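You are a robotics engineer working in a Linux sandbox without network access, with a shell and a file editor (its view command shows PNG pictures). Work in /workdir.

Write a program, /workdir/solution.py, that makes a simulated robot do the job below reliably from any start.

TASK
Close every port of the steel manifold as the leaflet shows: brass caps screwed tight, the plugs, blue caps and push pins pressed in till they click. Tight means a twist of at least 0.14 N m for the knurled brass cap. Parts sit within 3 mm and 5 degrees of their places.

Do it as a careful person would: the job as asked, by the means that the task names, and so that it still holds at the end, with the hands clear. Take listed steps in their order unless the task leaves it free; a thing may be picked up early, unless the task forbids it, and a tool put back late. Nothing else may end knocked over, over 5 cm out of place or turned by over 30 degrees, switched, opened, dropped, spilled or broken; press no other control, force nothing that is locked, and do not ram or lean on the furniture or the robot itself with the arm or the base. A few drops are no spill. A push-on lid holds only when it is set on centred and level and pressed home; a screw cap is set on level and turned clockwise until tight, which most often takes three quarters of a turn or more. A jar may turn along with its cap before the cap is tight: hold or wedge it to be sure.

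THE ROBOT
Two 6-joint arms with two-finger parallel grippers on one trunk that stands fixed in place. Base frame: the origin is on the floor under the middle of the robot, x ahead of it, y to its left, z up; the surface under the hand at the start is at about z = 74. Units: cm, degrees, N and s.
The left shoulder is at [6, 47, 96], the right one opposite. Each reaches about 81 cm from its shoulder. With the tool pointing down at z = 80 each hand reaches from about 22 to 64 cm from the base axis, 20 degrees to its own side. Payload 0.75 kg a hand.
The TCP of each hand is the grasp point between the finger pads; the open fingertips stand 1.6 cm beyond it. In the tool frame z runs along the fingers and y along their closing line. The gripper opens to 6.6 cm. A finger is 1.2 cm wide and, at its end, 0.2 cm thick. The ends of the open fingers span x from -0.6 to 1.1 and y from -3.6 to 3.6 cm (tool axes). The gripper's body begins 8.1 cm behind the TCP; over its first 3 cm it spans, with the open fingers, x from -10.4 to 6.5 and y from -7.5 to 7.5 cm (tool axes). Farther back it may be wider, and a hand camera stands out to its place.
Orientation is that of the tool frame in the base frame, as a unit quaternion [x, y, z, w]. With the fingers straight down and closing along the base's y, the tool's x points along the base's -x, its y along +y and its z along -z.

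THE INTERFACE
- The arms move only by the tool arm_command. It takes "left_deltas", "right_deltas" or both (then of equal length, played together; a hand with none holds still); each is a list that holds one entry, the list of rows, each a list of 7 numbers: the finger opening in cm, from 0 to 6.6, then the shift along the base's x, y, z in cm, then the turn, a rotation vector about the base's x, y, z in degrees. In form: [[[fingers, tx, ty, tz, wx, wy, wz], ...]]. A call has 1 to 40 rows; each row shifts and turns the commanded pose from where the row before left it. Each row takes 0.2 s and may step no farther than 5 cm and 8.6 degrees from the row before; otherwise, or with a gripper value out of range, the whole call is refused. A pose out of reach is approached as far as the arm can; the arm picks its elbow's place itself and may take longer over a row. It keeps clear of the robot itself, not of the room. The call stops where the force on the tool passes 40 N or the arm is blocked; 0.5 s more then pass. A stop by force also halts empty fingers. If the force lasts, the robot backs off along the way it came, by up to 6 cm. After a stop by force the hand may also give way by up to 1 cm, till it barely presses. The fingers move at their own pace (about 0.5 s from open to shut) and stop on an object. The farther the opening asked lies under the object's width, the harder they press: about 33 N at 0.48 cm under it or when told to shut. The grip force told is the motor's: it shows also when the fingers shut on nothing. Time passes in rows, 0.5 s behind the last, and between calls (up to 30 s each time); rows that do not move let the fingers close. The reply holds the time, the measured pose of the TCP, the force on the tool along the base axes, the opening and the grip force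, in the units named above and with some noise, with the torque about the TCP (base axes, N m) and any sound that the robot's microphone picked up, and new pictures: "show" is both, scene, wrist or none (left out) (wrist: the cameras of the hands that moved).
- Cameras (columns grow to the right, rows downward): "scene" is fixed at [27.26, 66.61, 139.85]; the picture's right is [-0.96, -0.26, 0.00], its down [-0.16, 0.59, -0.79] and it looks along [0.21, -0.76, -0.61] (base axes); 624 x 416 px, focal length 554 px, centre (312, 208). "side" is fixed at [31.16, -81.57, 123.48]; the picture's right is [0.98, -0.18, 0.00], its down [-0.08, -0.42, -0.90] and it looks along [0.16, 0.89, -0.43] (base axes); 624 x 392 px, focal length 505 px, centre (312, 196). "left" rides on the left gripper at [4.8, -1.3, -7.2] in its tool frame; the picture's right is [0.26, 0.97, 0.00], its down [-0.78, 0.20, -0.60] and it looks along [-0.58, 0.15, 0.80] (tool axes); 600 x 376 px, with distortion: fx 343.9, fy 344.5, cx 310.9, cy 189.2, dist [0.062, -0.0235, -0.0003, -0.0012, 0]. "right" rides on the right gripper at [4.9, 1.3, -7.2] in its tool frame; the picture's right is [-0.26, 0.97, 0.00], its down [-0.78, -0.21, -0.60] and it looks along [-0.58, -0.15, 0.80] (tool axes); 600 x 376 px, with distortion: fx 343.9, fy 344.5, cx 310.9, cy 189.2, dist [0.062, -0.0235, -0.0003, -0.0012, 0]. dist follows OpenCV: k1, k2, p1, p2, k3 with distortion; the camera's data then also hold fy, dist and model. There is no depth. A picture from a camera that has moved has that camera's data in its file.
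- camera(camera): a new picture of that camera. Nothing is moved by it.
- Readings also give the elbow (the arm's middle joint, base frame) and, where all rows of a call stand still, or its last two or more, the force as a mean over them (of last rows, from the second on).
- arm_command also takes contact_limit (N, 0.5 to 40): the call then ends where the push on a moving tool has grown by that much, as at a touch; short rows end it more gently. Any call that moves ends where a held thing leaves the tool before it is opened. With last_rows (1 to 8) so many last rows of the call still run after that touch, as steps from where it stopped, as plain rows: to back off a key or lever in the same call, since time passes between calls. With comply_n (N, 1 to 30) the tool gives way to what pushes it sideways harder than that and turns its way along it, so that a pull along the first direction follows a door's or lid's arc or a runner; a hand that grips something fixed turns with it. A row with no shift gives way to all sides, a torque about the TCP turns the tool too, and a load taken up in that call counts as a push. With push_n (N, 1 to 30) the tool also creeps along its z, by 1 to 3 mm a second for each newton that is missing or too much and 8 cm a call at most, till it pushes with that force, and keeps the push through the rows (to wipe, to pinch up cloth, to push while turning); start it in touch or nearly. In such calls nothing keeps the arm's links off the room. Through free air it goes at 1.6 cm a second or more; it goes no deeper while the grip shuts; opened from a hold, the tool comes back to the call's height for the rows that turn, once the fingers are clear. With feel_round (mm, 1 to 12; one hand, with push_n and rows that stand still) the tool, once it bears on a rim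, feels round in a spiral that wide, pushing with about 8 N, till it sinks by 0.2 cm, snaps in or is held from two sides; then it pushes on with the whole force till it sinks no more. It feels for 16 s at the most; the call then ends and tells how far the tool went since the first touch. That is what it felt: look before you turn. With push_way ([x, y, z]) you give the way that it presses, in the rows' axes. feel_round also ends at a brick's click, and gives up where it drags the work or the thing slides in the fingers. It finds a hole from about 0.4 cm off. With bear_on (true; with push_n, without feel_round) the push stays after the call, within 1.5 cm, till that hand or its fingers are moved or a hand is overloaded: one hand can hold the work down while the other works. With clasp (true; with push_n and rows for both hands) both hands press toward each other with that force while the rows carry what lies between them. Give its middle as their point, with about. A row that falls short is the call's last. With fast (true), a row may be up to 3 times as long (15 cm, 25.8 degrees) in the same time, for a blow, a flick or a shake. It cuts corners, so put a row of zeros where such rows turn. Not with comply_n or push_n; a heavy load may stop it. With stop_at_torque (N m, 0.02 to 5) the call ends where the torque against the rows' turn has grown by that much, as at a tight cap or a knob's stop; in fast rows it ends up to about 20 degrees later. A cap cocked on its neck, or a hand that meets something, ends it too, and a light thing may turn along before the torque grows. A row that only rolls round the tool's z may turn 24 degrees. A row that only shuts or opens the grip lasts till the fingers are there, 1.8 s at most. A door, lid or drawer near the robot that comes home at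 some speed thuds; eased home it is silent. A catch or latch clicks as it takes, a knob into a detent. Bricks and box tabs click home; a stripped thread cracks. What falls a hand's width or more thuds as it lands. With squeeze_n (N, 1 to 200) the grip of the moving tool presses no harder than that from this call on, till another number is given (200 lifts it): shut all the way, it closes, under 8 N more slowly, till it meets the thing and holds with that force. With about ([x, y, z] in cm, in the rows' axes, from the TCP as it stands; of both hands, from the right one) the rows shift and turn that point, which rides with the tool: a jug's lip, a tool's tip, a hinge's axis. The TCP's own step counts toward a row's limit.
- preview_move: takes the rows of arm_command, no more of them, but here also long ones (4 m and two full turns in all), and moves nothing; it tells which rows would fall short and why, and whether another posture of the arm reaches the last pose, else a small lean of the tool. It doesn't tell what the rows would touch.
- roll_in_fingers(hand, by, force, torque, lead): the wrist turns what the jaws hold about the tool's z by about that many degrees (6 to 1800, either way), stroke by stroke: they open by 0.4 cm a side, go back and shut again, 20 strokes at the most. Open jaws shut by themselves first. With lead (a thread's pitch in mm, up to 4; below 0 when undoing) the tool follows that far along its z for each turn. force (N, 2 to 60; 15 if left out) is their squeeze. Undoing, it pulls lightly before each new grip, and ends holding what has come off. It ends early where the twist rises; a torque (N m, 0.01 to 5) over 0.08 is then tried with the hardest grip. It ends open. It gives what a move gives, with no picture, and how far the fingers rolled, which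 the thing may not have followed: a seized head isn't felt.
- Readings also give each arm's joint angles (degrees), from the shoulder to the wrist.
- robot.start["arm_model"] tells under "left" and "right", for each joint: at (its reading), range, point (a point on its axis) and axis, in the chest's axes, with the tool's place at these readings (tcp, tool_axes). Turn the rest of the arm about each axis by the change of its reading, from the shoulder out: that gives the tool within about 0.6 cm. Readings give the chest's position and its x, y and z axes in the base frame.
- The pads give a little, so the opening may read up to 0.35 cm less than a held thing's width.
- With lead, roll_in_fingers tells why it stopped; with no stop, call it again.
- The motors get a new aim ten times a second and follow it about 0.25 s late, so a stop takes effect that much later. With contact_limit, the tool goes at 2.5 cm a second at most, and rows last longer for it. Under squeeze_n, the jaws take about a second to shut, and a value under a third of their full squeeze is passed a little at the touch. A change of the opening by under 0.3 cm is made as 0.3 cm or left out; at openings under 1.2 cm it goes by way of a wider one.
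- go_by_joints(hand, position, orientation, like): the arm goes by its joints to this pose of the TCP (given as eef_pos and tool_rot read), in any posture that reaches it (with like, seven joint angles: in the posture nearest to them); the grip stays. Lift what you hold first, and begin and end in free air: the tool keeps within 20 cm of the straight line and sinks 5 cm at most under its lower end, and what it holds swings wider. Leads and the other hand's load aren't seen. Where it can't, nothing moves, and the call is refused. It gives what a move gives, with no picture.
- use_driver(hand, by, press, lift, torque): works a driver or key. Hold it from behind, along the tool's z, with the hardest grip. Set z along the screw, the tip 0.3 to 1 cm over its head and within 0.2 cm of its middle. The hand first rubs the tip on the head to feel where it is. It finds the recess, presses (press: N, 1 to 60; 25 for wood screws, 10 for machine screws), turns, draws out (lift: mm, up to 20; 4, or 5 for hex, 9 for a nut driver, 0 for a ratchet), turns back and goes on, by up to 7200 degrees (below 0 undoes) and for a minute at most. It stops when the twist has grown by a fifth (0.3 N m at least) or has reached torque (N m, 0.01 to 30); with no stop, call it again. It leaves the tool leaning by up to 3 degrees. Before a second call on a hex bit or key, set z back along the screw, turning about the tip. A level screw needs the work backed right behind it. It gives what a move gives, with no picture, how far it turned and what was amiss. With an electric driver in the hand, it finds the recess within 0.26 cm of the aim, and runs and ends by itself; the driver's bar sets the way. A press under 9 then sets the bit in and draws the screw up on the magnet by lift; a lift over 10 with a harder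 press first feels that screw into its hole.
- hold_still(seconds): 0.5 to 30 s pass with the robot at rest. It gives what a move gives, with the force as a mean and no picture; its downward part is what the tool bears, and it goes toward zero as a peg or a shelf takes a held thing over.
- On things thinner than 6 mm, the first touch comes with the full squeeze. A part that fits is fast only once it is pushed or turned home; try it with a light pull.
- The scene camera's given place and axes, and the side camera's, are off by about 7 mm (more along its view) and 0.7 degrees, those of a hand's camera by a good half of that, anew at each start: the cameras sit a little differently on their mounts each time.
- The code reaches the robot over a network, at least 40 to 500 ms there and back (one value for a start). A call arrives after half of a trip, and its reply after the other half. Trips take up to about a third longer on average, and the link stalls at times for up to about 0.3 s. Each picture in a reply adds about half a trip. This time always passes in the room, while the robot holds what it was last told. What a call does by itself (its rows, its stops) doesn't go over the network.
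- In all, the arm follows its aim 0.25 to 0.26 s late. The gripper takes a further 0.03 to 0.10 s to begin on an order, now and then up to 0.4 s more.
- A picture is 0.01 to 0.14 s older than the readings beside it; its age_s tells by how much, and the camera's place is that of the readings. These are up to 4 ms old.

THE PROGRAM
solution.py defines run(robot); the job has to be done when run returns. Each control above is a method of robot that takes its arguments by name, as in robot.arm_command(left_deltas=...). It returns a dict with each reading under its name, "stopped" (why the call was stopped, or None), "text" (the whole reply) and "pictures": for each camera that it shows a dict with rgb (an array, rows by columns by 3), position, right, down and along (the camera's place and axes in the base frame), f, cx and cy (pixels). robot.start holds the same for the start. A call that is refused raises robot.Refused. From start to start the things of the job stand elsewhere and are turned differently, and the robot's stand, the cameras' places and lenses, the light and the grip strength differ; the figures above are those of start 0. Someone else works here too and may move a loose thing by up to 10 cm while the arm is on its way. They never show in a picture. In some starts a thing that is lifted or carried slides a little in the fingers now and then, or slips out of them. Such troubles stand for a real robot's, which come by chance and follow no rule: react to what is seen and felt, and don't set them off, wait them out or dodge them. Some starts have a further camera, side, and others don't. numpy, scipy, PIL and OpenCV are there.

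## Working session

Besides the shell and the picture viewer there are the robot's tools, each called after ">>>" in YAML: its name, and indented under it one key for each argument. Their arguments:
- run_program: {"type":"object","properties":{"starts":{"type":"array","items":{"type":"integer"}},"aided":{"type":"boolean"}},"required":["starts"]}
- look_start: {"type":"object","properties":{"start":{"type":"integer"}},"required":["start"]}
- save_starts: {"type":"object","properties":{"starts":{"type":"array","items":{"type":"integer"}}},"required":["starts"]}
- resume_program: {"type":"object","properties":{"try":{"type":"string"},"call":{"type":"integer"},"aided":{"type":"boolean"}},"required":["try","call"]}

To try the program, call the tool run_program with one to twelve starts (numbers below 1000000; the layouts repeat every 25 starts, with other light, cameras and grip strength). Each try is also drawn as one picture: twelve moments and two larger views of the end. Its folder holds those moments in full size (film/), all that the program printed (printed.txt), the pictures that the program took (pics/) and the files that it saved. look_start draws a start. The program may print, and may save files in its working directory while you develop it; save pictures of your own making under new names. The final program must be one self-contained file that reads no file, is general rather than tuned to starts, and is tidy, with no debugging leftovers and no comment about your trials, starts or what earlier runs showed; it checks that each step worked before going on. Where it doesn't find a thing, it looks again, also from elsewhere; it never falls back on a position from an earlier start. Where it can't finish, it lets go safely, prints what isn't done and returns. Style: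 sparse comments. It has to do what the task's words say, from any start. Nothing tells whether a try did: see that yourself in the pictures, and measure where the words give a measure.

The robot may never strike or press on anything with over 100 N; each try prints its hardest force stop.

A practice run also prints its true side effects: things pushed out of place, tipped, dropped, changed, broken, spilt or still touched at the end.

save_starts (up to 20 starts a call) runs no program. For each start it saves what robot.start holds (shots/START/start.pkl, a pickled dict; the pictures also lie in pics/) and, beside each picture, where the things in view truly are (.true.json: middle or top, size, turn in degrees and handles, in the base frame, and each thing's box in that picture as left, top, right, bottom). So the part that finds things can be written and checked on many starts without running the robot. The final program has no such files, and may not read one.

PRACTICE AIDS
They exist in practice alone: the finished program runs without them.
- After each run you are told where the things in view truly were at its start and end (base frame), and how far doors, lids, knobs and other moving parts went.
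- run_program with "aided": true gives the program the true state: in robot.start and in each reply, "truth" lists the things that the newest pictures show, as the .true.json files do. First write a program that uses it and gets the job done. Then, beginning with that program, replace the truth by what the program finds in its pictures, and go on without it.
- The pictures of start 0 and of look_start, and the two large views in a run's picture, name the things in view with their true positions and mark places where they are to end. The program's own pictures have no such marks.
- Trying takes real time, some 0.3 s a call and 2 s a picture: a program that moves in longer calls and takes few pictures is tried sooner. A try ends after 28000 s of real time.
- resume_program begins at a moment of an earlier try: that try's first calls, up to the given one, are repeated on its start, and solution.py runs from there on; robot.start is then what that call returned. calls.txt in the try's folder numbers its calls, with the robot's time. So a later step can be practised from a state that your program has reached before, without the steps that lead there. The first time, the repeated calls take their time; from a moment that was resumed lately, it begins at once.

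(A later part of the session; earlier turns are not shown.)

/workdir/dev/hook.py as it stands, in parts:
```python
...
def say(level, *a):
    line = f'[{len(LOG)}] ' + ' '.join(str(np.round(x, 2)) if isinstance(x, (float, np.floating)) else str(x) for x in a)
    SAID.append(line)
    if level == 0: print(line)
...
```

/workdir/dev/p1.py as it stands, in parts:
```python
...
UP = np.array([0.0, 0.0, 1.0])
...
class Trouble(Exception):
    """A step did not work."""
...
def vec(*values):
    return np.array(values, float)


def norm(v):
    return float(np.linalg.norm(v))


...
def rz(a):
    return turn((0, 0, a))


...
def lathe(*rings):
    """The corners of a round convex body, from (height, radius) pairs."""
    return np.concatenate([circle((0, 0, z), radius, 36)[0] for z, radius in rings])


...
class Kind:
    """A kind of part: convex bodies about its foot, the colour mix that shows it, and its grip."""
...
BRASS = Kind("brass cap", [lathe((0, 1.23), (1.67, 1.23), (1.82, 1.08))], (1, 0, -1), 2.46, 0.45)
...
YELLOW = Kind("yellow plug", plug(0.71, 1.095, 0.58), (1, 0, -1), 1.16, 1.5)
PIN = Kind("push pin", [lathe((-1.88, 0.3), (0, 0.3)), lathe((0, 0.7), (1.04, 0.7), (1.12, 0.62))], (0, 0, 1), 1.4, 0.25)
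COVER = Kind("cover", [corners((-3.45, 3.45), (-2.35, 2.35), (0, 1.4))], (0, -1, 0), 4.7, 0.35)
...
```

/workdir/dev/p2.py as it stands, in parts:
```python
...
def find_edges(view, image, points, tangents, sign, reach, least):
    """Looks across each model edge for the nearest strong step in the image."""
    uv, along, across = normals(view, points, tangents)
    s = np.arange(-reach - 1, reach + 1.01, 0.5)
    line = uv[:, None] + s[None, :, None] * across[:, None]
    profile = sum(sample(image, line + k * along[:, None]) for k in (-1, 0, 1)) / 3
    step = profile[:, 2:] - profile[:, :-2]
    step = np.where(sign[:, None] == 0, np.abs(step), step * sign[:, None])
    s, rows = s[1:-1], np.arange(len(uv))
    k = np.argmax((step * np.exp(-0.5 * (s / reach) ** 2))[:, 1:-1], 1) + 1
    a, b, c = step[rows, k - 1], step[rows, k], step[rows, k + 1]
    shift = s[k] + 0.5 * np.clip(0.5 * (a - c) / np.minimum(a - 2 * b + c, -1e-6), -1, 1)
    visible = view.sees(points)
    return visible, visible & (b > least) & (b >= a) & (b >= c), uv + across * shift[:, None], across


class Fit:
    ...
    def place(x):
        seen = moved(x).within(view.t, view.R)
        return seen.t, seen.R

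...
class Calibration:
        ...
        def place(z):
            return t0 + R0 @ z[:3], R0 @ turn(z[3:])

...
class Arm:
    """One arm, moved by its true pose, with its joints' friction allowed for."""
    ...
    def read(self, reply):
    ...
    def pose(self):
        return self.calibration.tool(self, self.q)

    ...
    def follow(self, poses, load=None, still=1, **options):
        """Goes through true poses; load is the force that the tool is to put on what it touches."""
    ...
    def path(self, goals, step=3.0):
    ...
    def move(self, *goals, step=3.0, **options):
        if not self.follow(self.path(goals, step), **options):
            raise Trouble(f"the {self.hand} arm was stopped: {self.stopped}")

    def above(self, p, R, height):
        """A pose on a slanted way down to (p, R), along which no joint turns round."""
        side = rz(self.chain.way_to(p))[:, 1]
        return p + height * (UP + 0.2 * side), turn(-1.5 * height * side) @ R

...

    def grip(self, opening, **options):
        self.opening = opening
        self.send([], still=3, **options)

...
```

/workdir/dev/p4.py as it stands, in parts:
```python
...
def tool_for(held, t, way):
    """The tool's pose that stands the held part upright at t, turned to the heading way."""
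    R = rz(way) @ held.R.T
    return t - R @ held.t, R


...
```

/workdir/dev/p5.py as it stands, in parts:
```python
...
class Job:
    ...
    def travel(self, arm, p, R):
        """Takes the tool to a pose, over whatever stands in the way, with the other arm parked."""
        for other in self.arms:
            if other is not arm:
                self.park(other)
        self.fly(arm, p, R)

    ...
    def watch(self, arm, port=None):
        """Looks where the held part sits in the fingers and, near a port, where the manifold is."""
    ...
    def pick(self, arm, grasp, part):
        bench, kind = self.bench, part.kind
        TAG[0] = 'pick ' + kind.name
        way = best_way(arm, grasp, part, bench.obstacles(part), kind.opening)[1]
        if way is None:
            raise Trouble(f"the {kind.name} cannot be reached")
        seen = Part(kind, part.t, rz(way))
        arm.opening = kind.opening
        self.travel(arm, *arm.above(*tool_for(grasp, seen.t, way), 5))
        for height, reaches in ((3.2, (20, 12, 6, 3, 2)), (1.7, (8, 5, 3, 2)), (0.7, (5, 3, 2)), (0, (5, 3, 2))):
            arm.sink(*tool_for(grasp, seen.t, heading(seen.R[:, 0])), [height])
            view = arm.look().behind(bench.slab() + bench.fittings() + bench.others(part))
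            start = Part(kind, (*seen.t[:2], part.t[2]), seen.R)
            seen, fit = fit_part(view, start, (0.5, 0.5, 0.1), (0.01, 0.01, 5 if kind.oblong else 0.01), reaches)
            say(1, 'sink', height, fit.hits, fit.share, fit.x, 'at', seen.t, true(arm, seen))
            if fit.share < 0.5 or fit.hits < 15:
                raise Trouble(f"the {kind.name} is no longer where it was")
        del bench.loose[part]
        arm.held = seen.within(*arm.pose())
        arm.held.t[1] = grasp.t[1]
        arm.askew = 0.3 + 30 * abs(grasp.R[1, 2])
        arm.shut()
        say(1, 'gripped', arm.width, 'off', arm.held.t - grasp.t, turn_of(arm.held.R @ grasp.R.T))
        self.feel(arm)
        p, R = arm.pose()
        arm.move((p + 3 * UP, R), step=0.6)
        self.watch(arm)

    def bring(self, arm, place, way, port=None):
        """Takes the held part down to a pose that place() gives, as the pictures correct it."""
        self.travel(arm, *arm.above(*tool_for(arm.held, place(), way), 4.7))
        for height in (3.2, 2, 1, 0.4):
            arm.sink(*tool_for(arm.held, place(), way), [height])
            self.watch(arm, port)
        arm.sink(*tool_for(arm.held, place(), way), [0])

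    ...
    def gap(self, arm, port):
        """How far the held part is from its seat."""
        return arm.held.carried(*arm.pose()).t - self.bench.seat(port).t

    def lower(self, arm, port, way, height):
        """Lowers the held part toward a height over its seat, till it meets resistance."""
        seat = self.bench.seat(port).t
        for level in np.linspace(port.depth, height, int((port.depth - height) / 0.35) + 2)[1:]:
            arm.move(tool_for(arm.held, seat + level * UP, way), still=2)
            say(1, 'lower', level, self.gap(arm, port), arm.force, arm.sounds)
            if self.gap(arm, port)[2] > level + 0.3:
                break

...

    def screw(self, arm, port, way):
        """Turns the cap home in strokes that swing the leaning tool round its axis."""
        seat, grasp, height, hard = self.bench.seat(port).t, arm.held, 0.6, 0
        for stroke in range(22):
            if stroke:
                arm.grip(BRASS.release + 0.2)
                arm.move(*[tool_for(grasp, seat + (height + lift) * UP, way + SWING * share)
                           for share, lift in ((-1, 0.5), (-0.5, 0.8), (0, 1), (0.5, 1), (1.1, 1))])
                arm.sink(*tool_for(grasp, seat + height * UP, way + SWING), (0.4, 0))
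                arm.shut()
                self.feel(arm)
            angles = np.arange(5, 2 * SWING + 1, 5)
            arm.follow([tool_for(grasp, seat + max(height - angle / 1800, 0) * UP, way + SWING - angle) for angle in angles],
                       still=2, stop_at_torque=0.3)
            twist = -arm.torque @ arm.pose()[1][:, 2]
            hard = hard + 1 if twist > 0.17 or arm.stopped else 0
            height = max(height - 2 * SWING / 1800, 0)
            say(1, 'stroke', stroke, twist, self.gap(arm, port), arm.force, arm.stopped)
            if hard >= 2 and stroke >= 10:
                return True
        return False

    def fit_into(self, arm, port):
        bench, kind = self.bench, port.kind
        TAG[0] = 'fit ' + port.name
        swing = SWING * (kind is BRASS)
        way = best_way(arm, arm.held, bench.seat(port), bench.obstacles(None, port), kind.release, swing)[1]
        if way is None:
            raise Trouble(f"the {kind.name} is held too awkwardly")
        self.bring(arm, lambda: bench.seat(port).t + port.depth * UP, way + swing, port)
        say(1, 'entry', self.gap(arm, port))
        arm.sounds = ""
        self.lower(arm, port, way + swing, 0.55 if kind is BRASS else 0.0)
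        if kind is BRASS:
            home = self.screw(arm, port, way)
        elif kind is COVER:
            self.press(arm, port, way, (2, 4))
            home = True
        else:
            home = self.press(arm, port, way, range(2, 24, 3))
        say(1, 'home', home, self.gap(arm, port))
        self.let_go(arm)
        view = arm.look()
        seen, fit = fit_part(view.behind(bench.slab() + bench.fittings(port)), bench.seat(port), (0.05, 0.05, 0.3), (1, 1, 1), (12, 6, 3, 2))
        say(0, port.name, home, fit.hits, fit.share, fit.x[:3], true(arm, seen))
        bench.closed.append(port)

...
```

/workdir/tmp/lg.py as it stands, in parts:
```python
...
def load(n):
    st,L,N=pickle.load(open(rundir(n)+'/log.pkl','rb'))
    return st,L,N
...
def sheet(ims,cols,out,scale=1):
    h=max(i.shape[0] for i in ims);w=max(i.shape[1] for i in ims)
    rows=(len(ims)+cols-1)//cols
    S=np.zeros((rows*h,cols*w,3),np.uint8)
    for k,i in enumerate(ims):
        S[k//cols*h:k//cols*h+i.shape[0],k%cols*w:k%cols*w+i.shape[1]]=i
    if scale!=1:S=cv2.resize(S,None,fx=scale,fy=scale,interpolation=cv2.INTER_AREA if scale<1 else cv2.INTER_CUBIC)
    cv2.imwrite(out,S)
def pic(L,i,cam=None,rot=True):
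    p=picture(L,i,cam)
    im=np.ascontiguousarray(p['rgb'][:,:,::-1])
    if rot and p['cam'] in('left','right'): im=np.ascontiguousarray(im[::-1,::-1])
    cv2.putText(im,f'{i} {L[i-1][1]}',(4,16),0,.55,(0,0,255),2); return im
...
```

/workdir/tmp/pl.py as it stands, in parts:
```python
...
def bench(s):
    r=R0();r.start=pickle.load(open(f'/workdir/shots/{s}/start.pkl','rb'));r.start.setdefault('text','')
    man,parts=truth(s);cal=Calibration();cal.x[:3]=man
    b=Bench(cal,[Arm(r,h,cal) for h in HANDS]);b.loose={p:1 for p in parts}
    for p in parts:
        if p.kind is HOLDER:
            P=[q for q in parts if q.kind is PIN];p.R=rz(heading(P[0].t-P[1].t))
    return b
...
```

```bash
cd /workdir; tmp/sd 17 330 480 | cut -c1-150; CROP=170 LAST=40 python3 tmp/rp.py 17 367 440 7 .6 >/dev/null
```

```text
[336] sink 3.2 73 0.88 [-0.06 -0.13 -0. 0. 0. 0.26] at [52.06 21.77 74.04] TRUE-me [-0.03 0.05 0.] z[74.0, 75.4] yaw -89.0 tilt 0
[338] sink 1.7 110 0.85 [-0.01 -0.02 0.02 0. -0. 0.07] at [52.05 21.75 74.06] TRUE-me [-0.03 0.07 -0.02] z[74.0, 75.4] yaw -89.0 tilt 0
[340] sink 0.7 113 0.75 [-0.01 -0.03 -0. 0. -0. -0.06] at [52.05 21.72 74.03] TRUE-me [-0.02 0.1 0.] z[74.0, 75.4] yaw -89.0 tilt 0
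[342] sink 0 126 0.84 [-0. 0.01 0.02 0. -0. -0.] at [52.05 21.73 74.06] TRUE-me [-0.02 0.09 -0.02] z[74.0, 75.4] yaw -89.0 tilt 0
[344] gripped 4.68 off [-0.02 0. -0.01] [0.09 -0.17 0.04]
[346] held 1 123 0.85 [0.03 0. -0.04 -0.25 0.58 -0.18] at [51.85 21.64 77.36] TRUE-me [-0.02 0.09 -0.02] z[77.3, 78.7] yaw -89.0 tilt 0
[350] held 1 127 0.88 [0. -0. 0. -0.06 -0. 0.04] at [59.24 0.36 82.55] TRUE-me [0.01 0.14 -0.01] z[82.1, 84.2] yaw -91.0 tilt 5
[350] manifold fit 64 0.7 [0.03 -0.1 0.02 -0.03 0.12 0.04]
[352] held 1 100 0.69 [-0.03 -0.03 -0.03 0.89 -0.84 0.11] at [59.26 0.67 81.18] TRUE-me [0.11 0. -0.03] z[80.9, 82.7] yaw -90.0 tilt 3
[352] manifold fit 25 0.35 [0.02 0.01 -0.03 -0.01 -0.01 -0.03]
[354] held 1 112 0.78 [0.03 0.02 0.02 -0.83 0.82 -0.05] at [58.86 0.09 79.81] TRUE-me [0.01 0.03 -0.05] z[79.7, 81.2] yaw -89.0 tilt 2
[354] manifold fit 25 0.58 [0. -0. 0.02 0.06 0. -0.05]
[356] held 1 92 0.64 [0.02 -0. 0.01 -0.18 -0.46 -0.03] at [58.88 0.3 79.32] TRUE-me [-0.02 0.01 0.03] z[79.2, 80.7] yaw -90.0 tilt 1
[356] manifold fit 16 0.5 [-0. 0.06 0.01 -0.01 -0.09 -0.04]
[357] entry [0.17 0.04 0.39]
[358] lower 0.2 [0.02 0.01 0.3] [-14.89 9.08 3.09] 
[359] lower 0.0 [0.02 -0.05 -0.01] [12.53 -6.49 1.86] 
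[360] press 2 [-0.04 -0.01 -0.03] [-13.85 7.61 3.47] None
[361] press 4 [-0.04 -0.02 -0.01] [-12.45 7.33 8.58] None
[363] home True [-0.07 -0.01 0.05]
[366] valve face True 82 0.85 [-0.03 0.01 -0.] TRUE-me [0.03 -0.01 0.] z[78.5, 79.9] yaw -90.0 tilt 0
[366] PLAN right pin hole 8.42 left 44.0 [65.81 27.69 76.64] None
[372] sink 3.2 36 0.92 [0.14 0. 0.05 -0. -0. 0.] at [66.57 27.91 76.7] TRUE-me [-0.01 -0.09 -0.07] z[74.7, 77.7] yaw -108.0 tilt 0
[374] sink 1.7 23 0.56 [0.06 -0.08 0.02 0. -0. -0.] at [66.63 27.84 76.68] TRUE-me [-0.07 -0.01 -0.04] z[74.7, 77.7] yaw -108.0 tilt 0
[376] sink 0.7 24 0.59 [-0.01 0.03 0.02 -0. 0. -0.] at [66.63 27.86 76.67] TRUE-me [-0.06 -0.03 -0.04] z[74.7, 77.7] yaw -108.0 tilt 0
[378] sink 0 17 0.46 [0.32 -0.35 -0.09 0. -0. -0.] at [66.94 27.52 76.56] TRUE-me [-0.38 0.31 0.07] z[74.7, 77.7] yaw -108.0 tilt 0
[378] TROUBLE right pin hole the push pin is no longer where it was
[382] after TRUE-me [0.46 -0.63 -2.11] z[74.7, 77.7] yaw -108.0 tilt 0 tool [66.1 28.46 78.74]
[382] PLAN right pin hole 8.42 left 44.0 [64.96 23.76 76.65] None
[387] sink 3.2 30 0.94 [0.16 -0.04 0.08 -0. -0. -0.] at [65.12 23.75 76.73] TRUE-me [-0.01 -0.01 -0.1] z[74.7, 77.7] yaw -108.0 tilt 0
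[389] sink 1.7 45 0.78 [-0.01 -0.02 0.08 0. -0. 0.] at [65.11 23.73 76.73] TRUE-me [0. 0.02 -0.1] z[74.7, 77.7] yaw -108.0 tilt 0
[391] sink 0.7 28 0.51 [-0.03 0.02 0.08 0. -0. 0.] at [65.08 23.74 76.73] TRUE-me [0.03 -0. -0.1] z[74.7, 77.7] yaw -108.0 tilt 0
[393] sink 0 19 0.48 [0.32 0.12 -0. -0. -0. -0.] at [65.4 23.87 76.65] TRUE-me [-0.28 -0.12 -0.02] z[74.7, 77.7] yaw -108.0 tilt 0
[393] TROUBLE right pin hole the push pin is no longer where it was
[397] after TRUE-me [0.72 0.31 -2.07] z[74.7, 77.7] yaw -108.0 tilt 0 tool [64.39 23.43 78.7]
[397] PLAN right pin hole 8.42 left 44.0 [64.93 23.74 76.65] None
[402] sink 3.2 24 0.96 [0.25 -0. 0.01 -0. -0. -0.] at [65.18 23.77 76.66] TRUE-me [-0.07 -0.03 -0.03] z[74.7, 77.7] yaw -108.0 tilt 0
[404] sink 1.7 41 0.72 [-0.08 -0.03 0.08 0. -0. 0.] at [65.1 23.74 76.73] TRUE-me [0.01 0. -0.1] z[74.7, 77.7] yaw -108.0 tilt 0
[406] sink 0.7 29 0.53 [-0.02 0. 0.1 -0. -0. 0.] at [65.08 23.75 76.75] TRUE-me [0.03 -0. -0.12] z[74.7, 77.7] yaw -108.0 tilt 0
[408] sink 0 21 0.58 [0.55 0.25 -0.12 0. 0. -0.] at [65.64 24. 76.53] TRUE-me [-0.52 -0.25 0.1] z[74.7, 77.7] yaw -108.0 tilt 0
[410] gripped 1.26 off [-0.46 0. 0.67] [0.23 -0.12 -0.09]
[412] held 2.5 19 0.38 [0.11 0.21 -0.21 -0.64 -2.88 0.58] at [65.46 23.78 79.76] TRUE-me [-0.27 -0.35 0.07] z[77.9, 81.0] yaw -108.0 tilt 2
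[416] held 2.5 6 0.08 [1.49 0.07 -0.33 0.73 -37.37 -0.45] at [58.68 -1.09 84.42] TRUE-me [0.06 -0.12 0.71] z[83.2, 86.5] yaw -169.0 tilt 6
[416] manifold fit 8 1.0 [0.02 -0.02 0.03 -0.04 -0.04 0.]
[418] held 2.5 11 0.22 [0.2 0.03 -0.4 -0. -4.92 -0.01] at [58.69 -1.57 84.01] TRUE-me [-0.11 0.12 0.02] z[82.0, 85.2] yaw -169.0 tilt 4
[418] manifold fit 29 1.0 [-0.01 -0.02 0.02 -0.06 -0.01 -0.03]
[420] held 2.5 20 0.26 [1.33 -0.13 -2.67 0.59 -25.21 -0.38] at [56.8 -0.39 83.91] TRUE-me [1.51 -1.18 -0.92] z[81.1, 84.2] yaw -169.0 tilt 3
[420] manifold fit 37 0.79 [0.01 -0.01 0.01 -0.02 -0.01 -0.01]
[422] held 2.5 16 0.26 [0.49 0.09 -0.99 -0.65 -9.91 0.47] at [58.27 -1.45 82.61] TRUE-me [0.2 -0.29 -0.19] z[80.4, 83.5] yaw -169.0 tilt 2
[422] manifold fit 44 0.81 [0. -0.01 0.02 0.01 0. -0.04]
[423] entry [0.04 0.05 1.87]
[424] lower 1.57 [0.05 0.02 1.75] [-0.64 2.12 3.96] 
[425] lower 1.25 [0.13 -0.07 1.76] [-2.33 1.86 6.19] 
[426] press 2 [0.12 -0.09 1.75] [-6.06 7.24 6.67] None
[427] press 5 [-0.09 0.05 1.75] [9.99 -8.81 4.19] None
[428] press 8 [0.18 -0.13 1.69] [-5.29 5.91 13.3] None
[429] press 11 [-0.08 0.11 1.68] [9.55 -7.57 10.26] None
[430] press 14 [0.12 -0.07 1.61] [-6.73 7.17 19.73] None
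[431] press 17 [0.02 0.03 1.51] [7.97 -6.09 18.25] None
[432] press 20 [-0.23 0.29 0.52] [3.21 -2.1 24.89] None
[433] press 23 [-0.26 0.14 -0.34] [-2.86 3.42 28.12] stopped in row 4 (left hand): the held thing left the tool
[435] home False [-0.28 0.15 -0.33]
[438] right pin hole False 2 0.04 [-0.03 -0.03 0.16] TRUE-me [1.21 -1.58 0.22] z[78.1, 81.7] yaw 127.0 tilt 30
[438] PLAN left pin hole 7.3 left 36.0 [66.44 27.91 76.65] None
[443] sink 3.2 32 0.91 [0.07 0.22 0.04 -0. -0. 0.] at [66.62 27.87 76.7] TRUE-me [-0.05 -0.04 -0.06] z[74.7, 77.7] yaw -107.0 tilt 0
[445] sink 1.7 38 0.9 [-0.02 -0.01 0.06 -0. -0. 0.] at [66.59 27.86 76.72] TRUE-me [-0.03 -0.03 -0.08] z[74.7, 77.7] yaw -107.0 tilt 0
[447] sink 0.7 31 0.78 [0.05 -0. 0.04 0. -0. 0.] at [66.64 27.86 76.7] TRUE-me [-0.08 -0.03 -0.06] z[74.7, 77.7] yaw -107.0 tilt 0
[449] sink 0 32 0.8 [0.14 -0. -0.01 -0. 0. -0.] at [66.78 27.85 76.65] TRUE-me [-0.22 -0.03 -0.01] z[74.7, 77.7] yaw -107.0 tilt 0
[451] gripped 1.26 off [-0.1 0. 0.17] [-0.21 -0.02 0.27]
[453] held 2.5 21 0.4 [0.13 -0.01 -0.29 -1.38 -3.42 0.91] at [66.75 27.75 79.97] TRUE-me [-0.02 -0.13 -0.13] z[77.9, 80.9] yaw -108.0 tilt 0
[457] held 2.5 22 0.35 [0.93 -0.03 -0.73 0.84 -24.59 -0.37] at [58.64 3.27 85.28] TRUE-me [0.5 -0.33 0.01] z[83.3, 86.5] yaw -129.0 tilt 5
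[457] manifold fit 21 0.78 [-0.01 -0.01 0.01 -0.02 0.01 -0.02]
[459] held 2.5 21 0.29 [0.36 -0.12 -0.96 0.76 -3.27 -0.46] at [58.31 3.26 84.09] TRUE-me [0.54 -0.32 -0.45] z[81.6, 84.7] yaw -129.0 tilt 3
[459] manifold fit 33 0.79 [0.03 0. 0.02 0.02 -0.03 -0.01]
[461] held 2.5 26 0.4 [0.07 -0.1 -0.29 0.43 2.41 -0.3] at [58.69 2.68 83.1] TRUE-me [0.09 0.05 -0.16] z[81.0, 84.1] yaw -130.0 tilt 2
[461] manifold fit 26 0.9 [-0. -0. 0. -0.01 0.01 0.]
[463] held 2.5 28 0.41 [0.09 -0.11 -0.36 0.16 1.94 -0.06] at [58.54 2.5 82.44] TRUE-me [0.14 0.02 -0.1] z[80.3, 83.4] yaw -130.0 tilt 1
[463] manifold fit 17 1.0 [-0.01 -0. -0.02 -0.01 0.01 0.01]
[464] entry [0.07 -0.04 1.82]
[465] lower 1.57 [0.04 -0.02 1.49] [3.06 -2.4 2.31] 
[466] lower 1.25 [0.04 -0.02 1.47] [1.17 -0.73 2.59] 
[467] lower 0.94 [0.05 -0.03 1.26] [1.88 -1.02 4.39] 
[468] press 2 [0.08 -0.03 1.14] [-8.73 8.47 5.6] None
[469] press 5 [-0.15 0.11 0.77] [5.39 -4.1 3.66] None
[470] press 8 [-0.02 0.02 0.48] [-6.71 6.25 13.14] None
[471] press 11 [-0.05 0.04 0.43] [4.71 -3.47 14.6] None
[472] press 14 [-0.04 0.04 0.33] [-0.47 1.89 19.33] None
[473] press 17 [-0.06 0.09 -0.2] [-0.25 1.74 19.65] heard: snap None
[475] home True [-0.06 0.07 -0.22]
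[478] left pin hole True 45 0.87 [-0.04 0.03 0.13] TRUE-me [0.04 -0.02 -0.05] z[78.1, 81.2] yaw -125.0 tilt 1
[478] PLAN X 3.33 left 32.0 [42.44 -6.78 73.98] None
```

View /workdir/tmp/a.png

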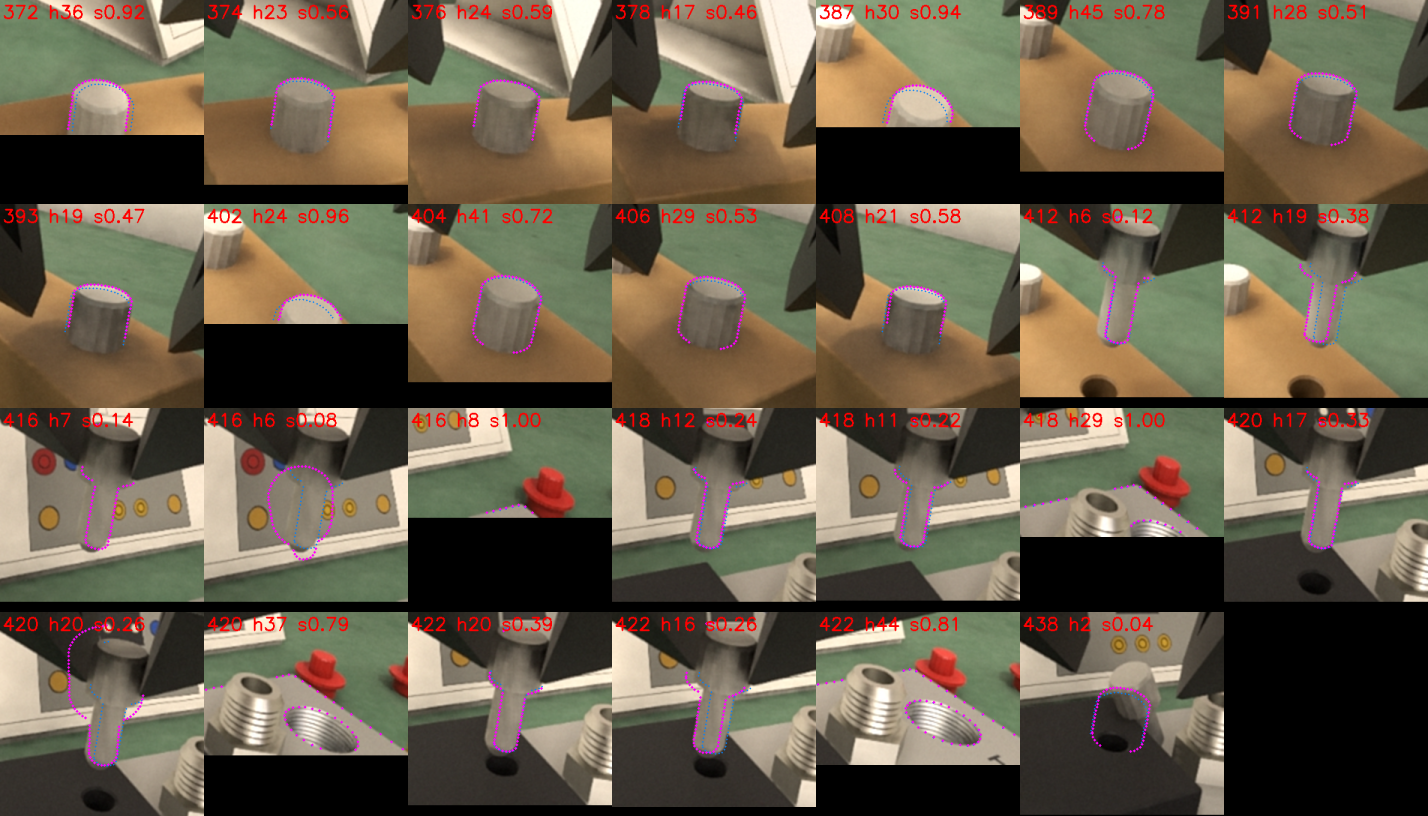

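```bash
cd /workdir; cat > tmp/q.py <<'EOF'
import sys; sys.path.insert(0,'/workdir/tmp')
from lg import *
st,L,N=load(17)
ims=[cv2.resize(pic(L,i)[225:376,190:390],None,fx=3,fy=3,interpolation=cv2.INTER_CUBIC) for i in (412,453,422,463)]
sheet(ims,2,'tmp/a.png')
for t in L[411][3]['truth']:
    if 'pin' in t['name']:print(t)
EOF
python3 tmp/q.py; tmp/sd 17 480 800 'entry|lower|press|home' | cut -c1-60 | awk '{printf "%s | ", $0; if($2=="home")print ""}' | sed -E 's/\[[0-9]+\] //g; s/\] \[[^|]*\|/] |/g'
```

```text
{'name': 'push pin', 'centre': [66.2, 28.8, 76.2], 'size': [1.4, 1.4, 3.0], 'yaw': -107.0, 'tilt': 0, 'foot_top_z': [74.7, 77.7]}
{'name': 'push pin', 'centre': [64.9, 24.4, 79.4], 'size': [1.4, 1.4, 3.0], 'yaw': -108.0, 'tilt': 2, 'foot_top_z': [77.9, 81.0]}
{'name': 'push pin holder', 'centre': [65.6, 26.6, 75.3], 'size': [9.0, 4.0, 2.6], 'yaw': -108.0, 'tilt': 0, 'foot_top_z': [74.0, 76.6]}
entry [0.12 0.03 1.71] | lower 1.12 [-0.03 0.03 1.12] | lower 0.84 [-0. -0.03 0.86] | lower 0.56 [-0.02 0.01 0.51] | lower 0.28 [0. 0.03 0.29] | lower 0.0 [0.06 -0.05 0.1] | press 2 [0.04 -0.06 0.09] | press 5 [0.05 -0.05 0.02] | home True [0.07 -0.06 0.02] | 
entry [-0.01 -0.04 1.38] | lower 1.12 [-0. 0. 1.1] | lower 0.84 [0.01 -0.04 0.76] | lower 0.56 [0.01 -0.02 0.45] | lower 0.28 [-0.03 -0.01 0.24] | lower 0.0 [-0.01 -0.03 0.13] | press 2 [0. -0.03 0.11] | press 5 [0.02 -0.03 0.08] | press 8 [0.02 -0.02 -0.04] | home True [-0.01 -0.02 -0.] | 
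entry [0.15 0.04 1.06] | lower 0.82 [0.04 -0.02 0.88] | lower 0.55 [0.07 -0.05 0.73] | lower 0.28 [0.07 -0.05 0.69] | press 2 [0.05 -0.02 0.52] | press 5 [0.07 -0.04 0.4] | press 8 [0.06 -0.02 0.38] | press 11 [0.02 0. -0.07] | home True [0.02 -0.01 -0.08] | 
entry [0.03 0.06 0.99] | lower 0.82 [0.16 0.14 0.97] | lower 0.55 [0.15 0.1 0.74] | lower 0.28 [0.14 0.09 0.74] | press 2 [0.14 0.1 0.73] | press 5 [0.06 0.03 0.52] | press 8 [-0.01 -0.08 0.35] | press 11 [-0.02 -0.12 0.23] | press 14 [0.01 -0.1 -0.09] | home True [-0. -0.11 -0.05] | 
entry [0.07 -0.01 1.11] | lower 0.82 [0.03 0.04 0.91] | lower 0.55 [0.1 0.15 0.85] | lower 0.28 [0.18 0.29 0.78] | press 2 [0.01 0.11 0.85] | press 5 [-0.02 0.1 0.54] | press 8 [-0.03 0.09 0.44] | press 11 [-0.03 0.08 0.33] | press 14 [-0.06 0. -0.08] | home True [-0.08 -0.01 -0.02] | 
entry [0.04 0.11 1.12] | lower 0.82 [0.01 -0.01 0.98] | lower 0.55 [0.07 0.07 0.92] | press 2 [0.07 0.06 0.81] | press 5 [-0.08 -0.09 0.81] | press 8 [-0. -0.08 0.49] | press 11 [-0.01 -0.07 -0.] | home True [0.04 -0.01 0.] | 
entry [-0.01 0.02 0.96] | lower 0.82 [-0. -0. 0.81] | lower 0.55 [0.01 0.01 0.83] | lower 0.28 [0.04 0.04 0.57] | lower 0.0 [0.22 0.19 0.37] | press 2 [0.19 0.19 0.37] | press 5 [0.19 0.17 0.37] | press 8 [0.12 0.08 -0.08] | home True [0.11 0.07 -0.06] | 
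```

View /workdir/tmp/a.png

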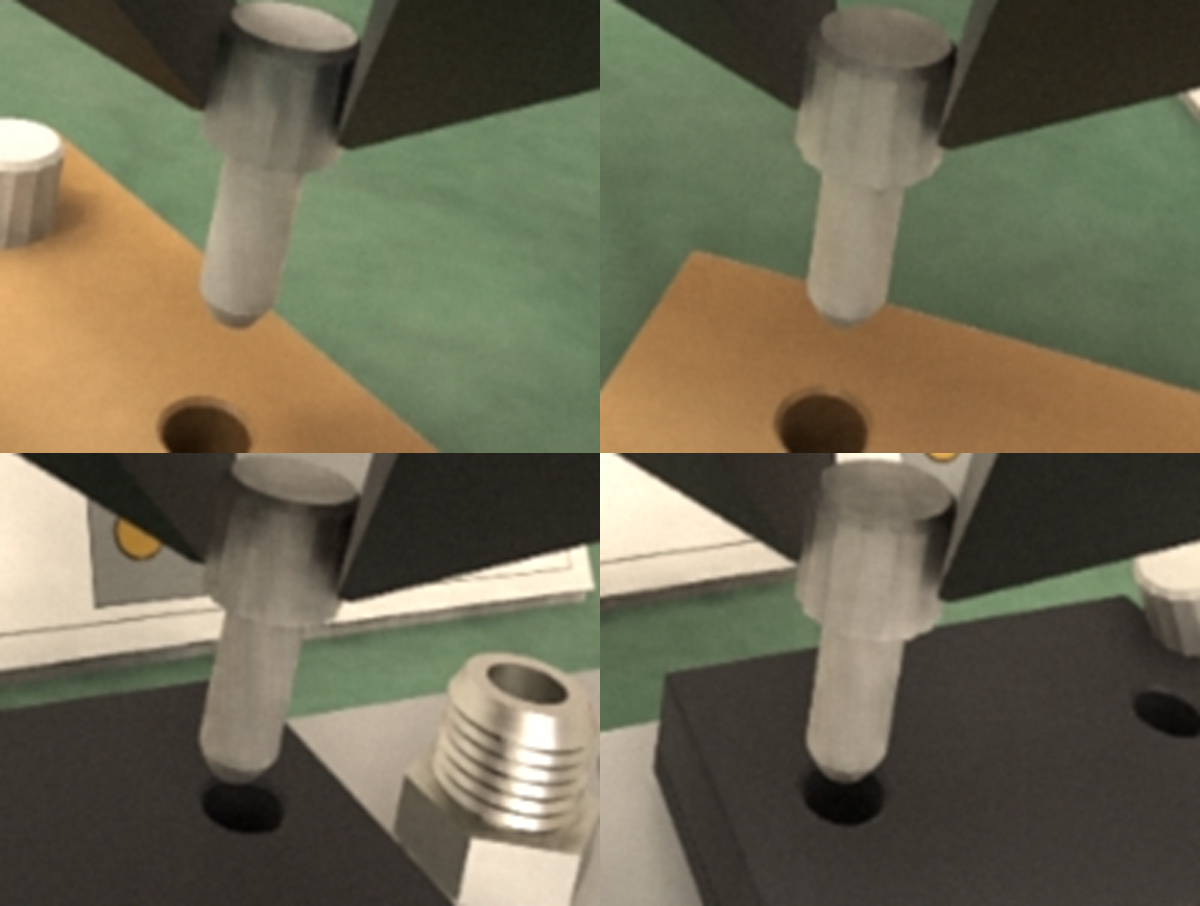

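```bash
cd /workdir/dev; python3 - <<'EOF'
s=open('p1.py').read()
s=s.replace('''PIN = Kind("push pin", [lathe((-1.88, 0.3), (0, 0.3)), lathe((0, 0.7), (1.04, 0.7), (1.12, 0.62))], (0, 0, 1), 1.4, 0.25)''',
'''PIN = Kind("push pin", [lathe((-1.88, 0.2), (-1.66, 0.39), (0, 0.39)), lathe((0, 0.69), (1.04, 0.69), (1.12, 0.62))],
           ((0.1, 0.7, -0.35), (0.1, -0.7, -0.35), (0.1, 0, 0.7)), 1.35, 0.35)''')
open('p1.py','w').write(s)
s=open('p2.py').read()
s=s.replace('''    step = np.where(sign[:, None] == 0, np.abs(step), step * sign[:, None])
''','''    if image.ndim == 3:
        step = np.linalg.norm(step, axis=-1)
    else:
        step = np.where(sign[:, None] == 0, np.abs(step), step * sign[:, None])
''')
open('p2.py','w').write(s)
s=open('p5.py').read()
s=s.replace('''        for height, reaches in ((3.2, (20, 12, 6, 3, 2)), (1.7, (8, 5, 3, 2)), (0.7, (5, 3, 2)), (0, (5, 3, 2))):
''','''        for height, leeway, reaches in ((3.2, 0.5, (20, 12, 6, 3, 2)), (1.7, 0.15, (8, 5, 3, 2)), (0.7, 0.08, (5, 3, 2)),
                                        (0, 0.05, (4, 3, 2))):
''')
s=s.replace("(0.5, 0.5, 0.1), (0.01, 0.01, 5 if kind.oblong else 0.01), reaches)","(leeway, leeway, 0.08), (0.01, 0.01, 10 * leeway if kind.oblong else 0.01), reaches)")
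a=s.index('    def lower(self'); b=s.index('    def screw(self')
s=s[:a]+'''    def lower(self, arm, port, way, offset, height):
        """Lowers the held part toward a height over its seat, till it meets resistance."""
        seat = self.bench.seat(port).t + offset
        for level in np.linspace(port.depth, height, int((port.depth - height) / 0.35) + 2)[1:]:
            arm.move(tool_for(arm.held, seat + level * UP, way), still=2)
            say(1, 'lower', level, self.gap(arm, port), arm.sounds)
            if self.gap(arm, port)[2] > level + 0.3:
                break

    def press(self, arm, port, way, offset, forces):
        """Presses ever harder, till the part clicks."""
        p, R = tool_for(arm.held, self.bench.seat(port).t + offset, way)
        for force in forces:
            if "snap" not in arm.sounds:
                arm.follow([(vec(*p[:2], arm.pose()[0][2] - 0.05), R)], load=-force * UP, still=3)
                say(1, 'press', force, self.gap(arm, port), arm.sounds, arm.stopped)
                if arm.stopped:
                    break

    def push_in(self, arm, port, way):
        """Feels for the hole round the aim and presses the part home."""
        trial = 5 if port.kind is PIN else 8
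        for ahead, aside in ((0, 0), (0.25, 0), (-0.25, 0), (0, 0.2), (0, -0.2), (0.5, 0), (-0.5, 0)):
            offset = rz(way) @ vec(ahead, aside, 0)
            self.bring(arm, lambda: self.bench.seat(port).t + offset + port.depth * UP, way, port, 1 if ahead or aside else 4)
            say(1, 'entry', self.gap(arm, port))
            arm.sounds = ""
            self.lower(arm, port, way, offset, 0.0)
            self.press(arm, port, way, offset, range(2, trial + 1, 3))
            if self.gap(arm, port)[2] < port.depth - 0.4:
                self.press(arm, port, way, 0 * offset, range(trial + 3, 27, 3))
                return "snap" in arm.sounds
            say(0, 'missed', port.name, self.gap(arm, port))
            arm.ease(1.5)
            self.watch(arm)
        raise Trouble(f"the {port.kind.name} finds no hole")

'''+s[b:]
a=s.index('        self.bring(arm, lambda: bench.seat(port).t + port.depth'); b=s.index("        say(1, 'home'")
s=s[:a]+'''        if kind in (BRASS, COVER):
            self.bring(arm, lambda: bench.seat(port).t + port.depth * UP, way + swing, port)
            say(1, 'entry', self.gap(arm, port))
            arm.sounds = ""
            self.lower(arm, port, way + swing, np.zeros(3), 0.55 if kind is BRASS else 0.0)
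        if kind is BRASS:
            home = self.screw(arm, port, way)
        elif kind is COVER:
            self.press(arm, port, way, np.zeros(3), (2, 4))
            home = True
        else:
            home = self.push_in(arm, port, way)
        arm.ease(0.05)
'''+s[b:]
s=s.replace('''    def bring(self, arm, place, way, port=None):''','''    def bring(self, arm, place, way, port=None, looks=4):''')
s=s.replace('''        self.travel(arm, *arm.above(*tool_for(arm.held, place(), way), 4.7))
        for height in (3.2, 2, 1, 0.4):
''','''        heights = (3.2, 2, 1, 0.4)[-looks:]
        (self.travel if looks > 1 else Arm.glide)(arm, *arm.above(*tool_for(arm.held, place(), way), heights[0] + 1.2))
        for height in heights:
''')
open('p5.py','w').write(s)
s=open('p2.py').read()
s=s.replace('''    def grip(self, opening''','''    def glide(self, p, R):
        self.move((p, R), step=1.0)

    def ease(self, rise):
        """Takes the load off the tool and raises it."""
        p, R = self.pose()
        self.move((p, R), still=2)
        self.move((p + rise * UP, R), step=0.5, still=2)

    def grip(self, opening''')
open('p2.py','w').write(s)
EOF
./mk p1.py p2.py p3.py p4.py p5.py
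```

```text
(no output)
```

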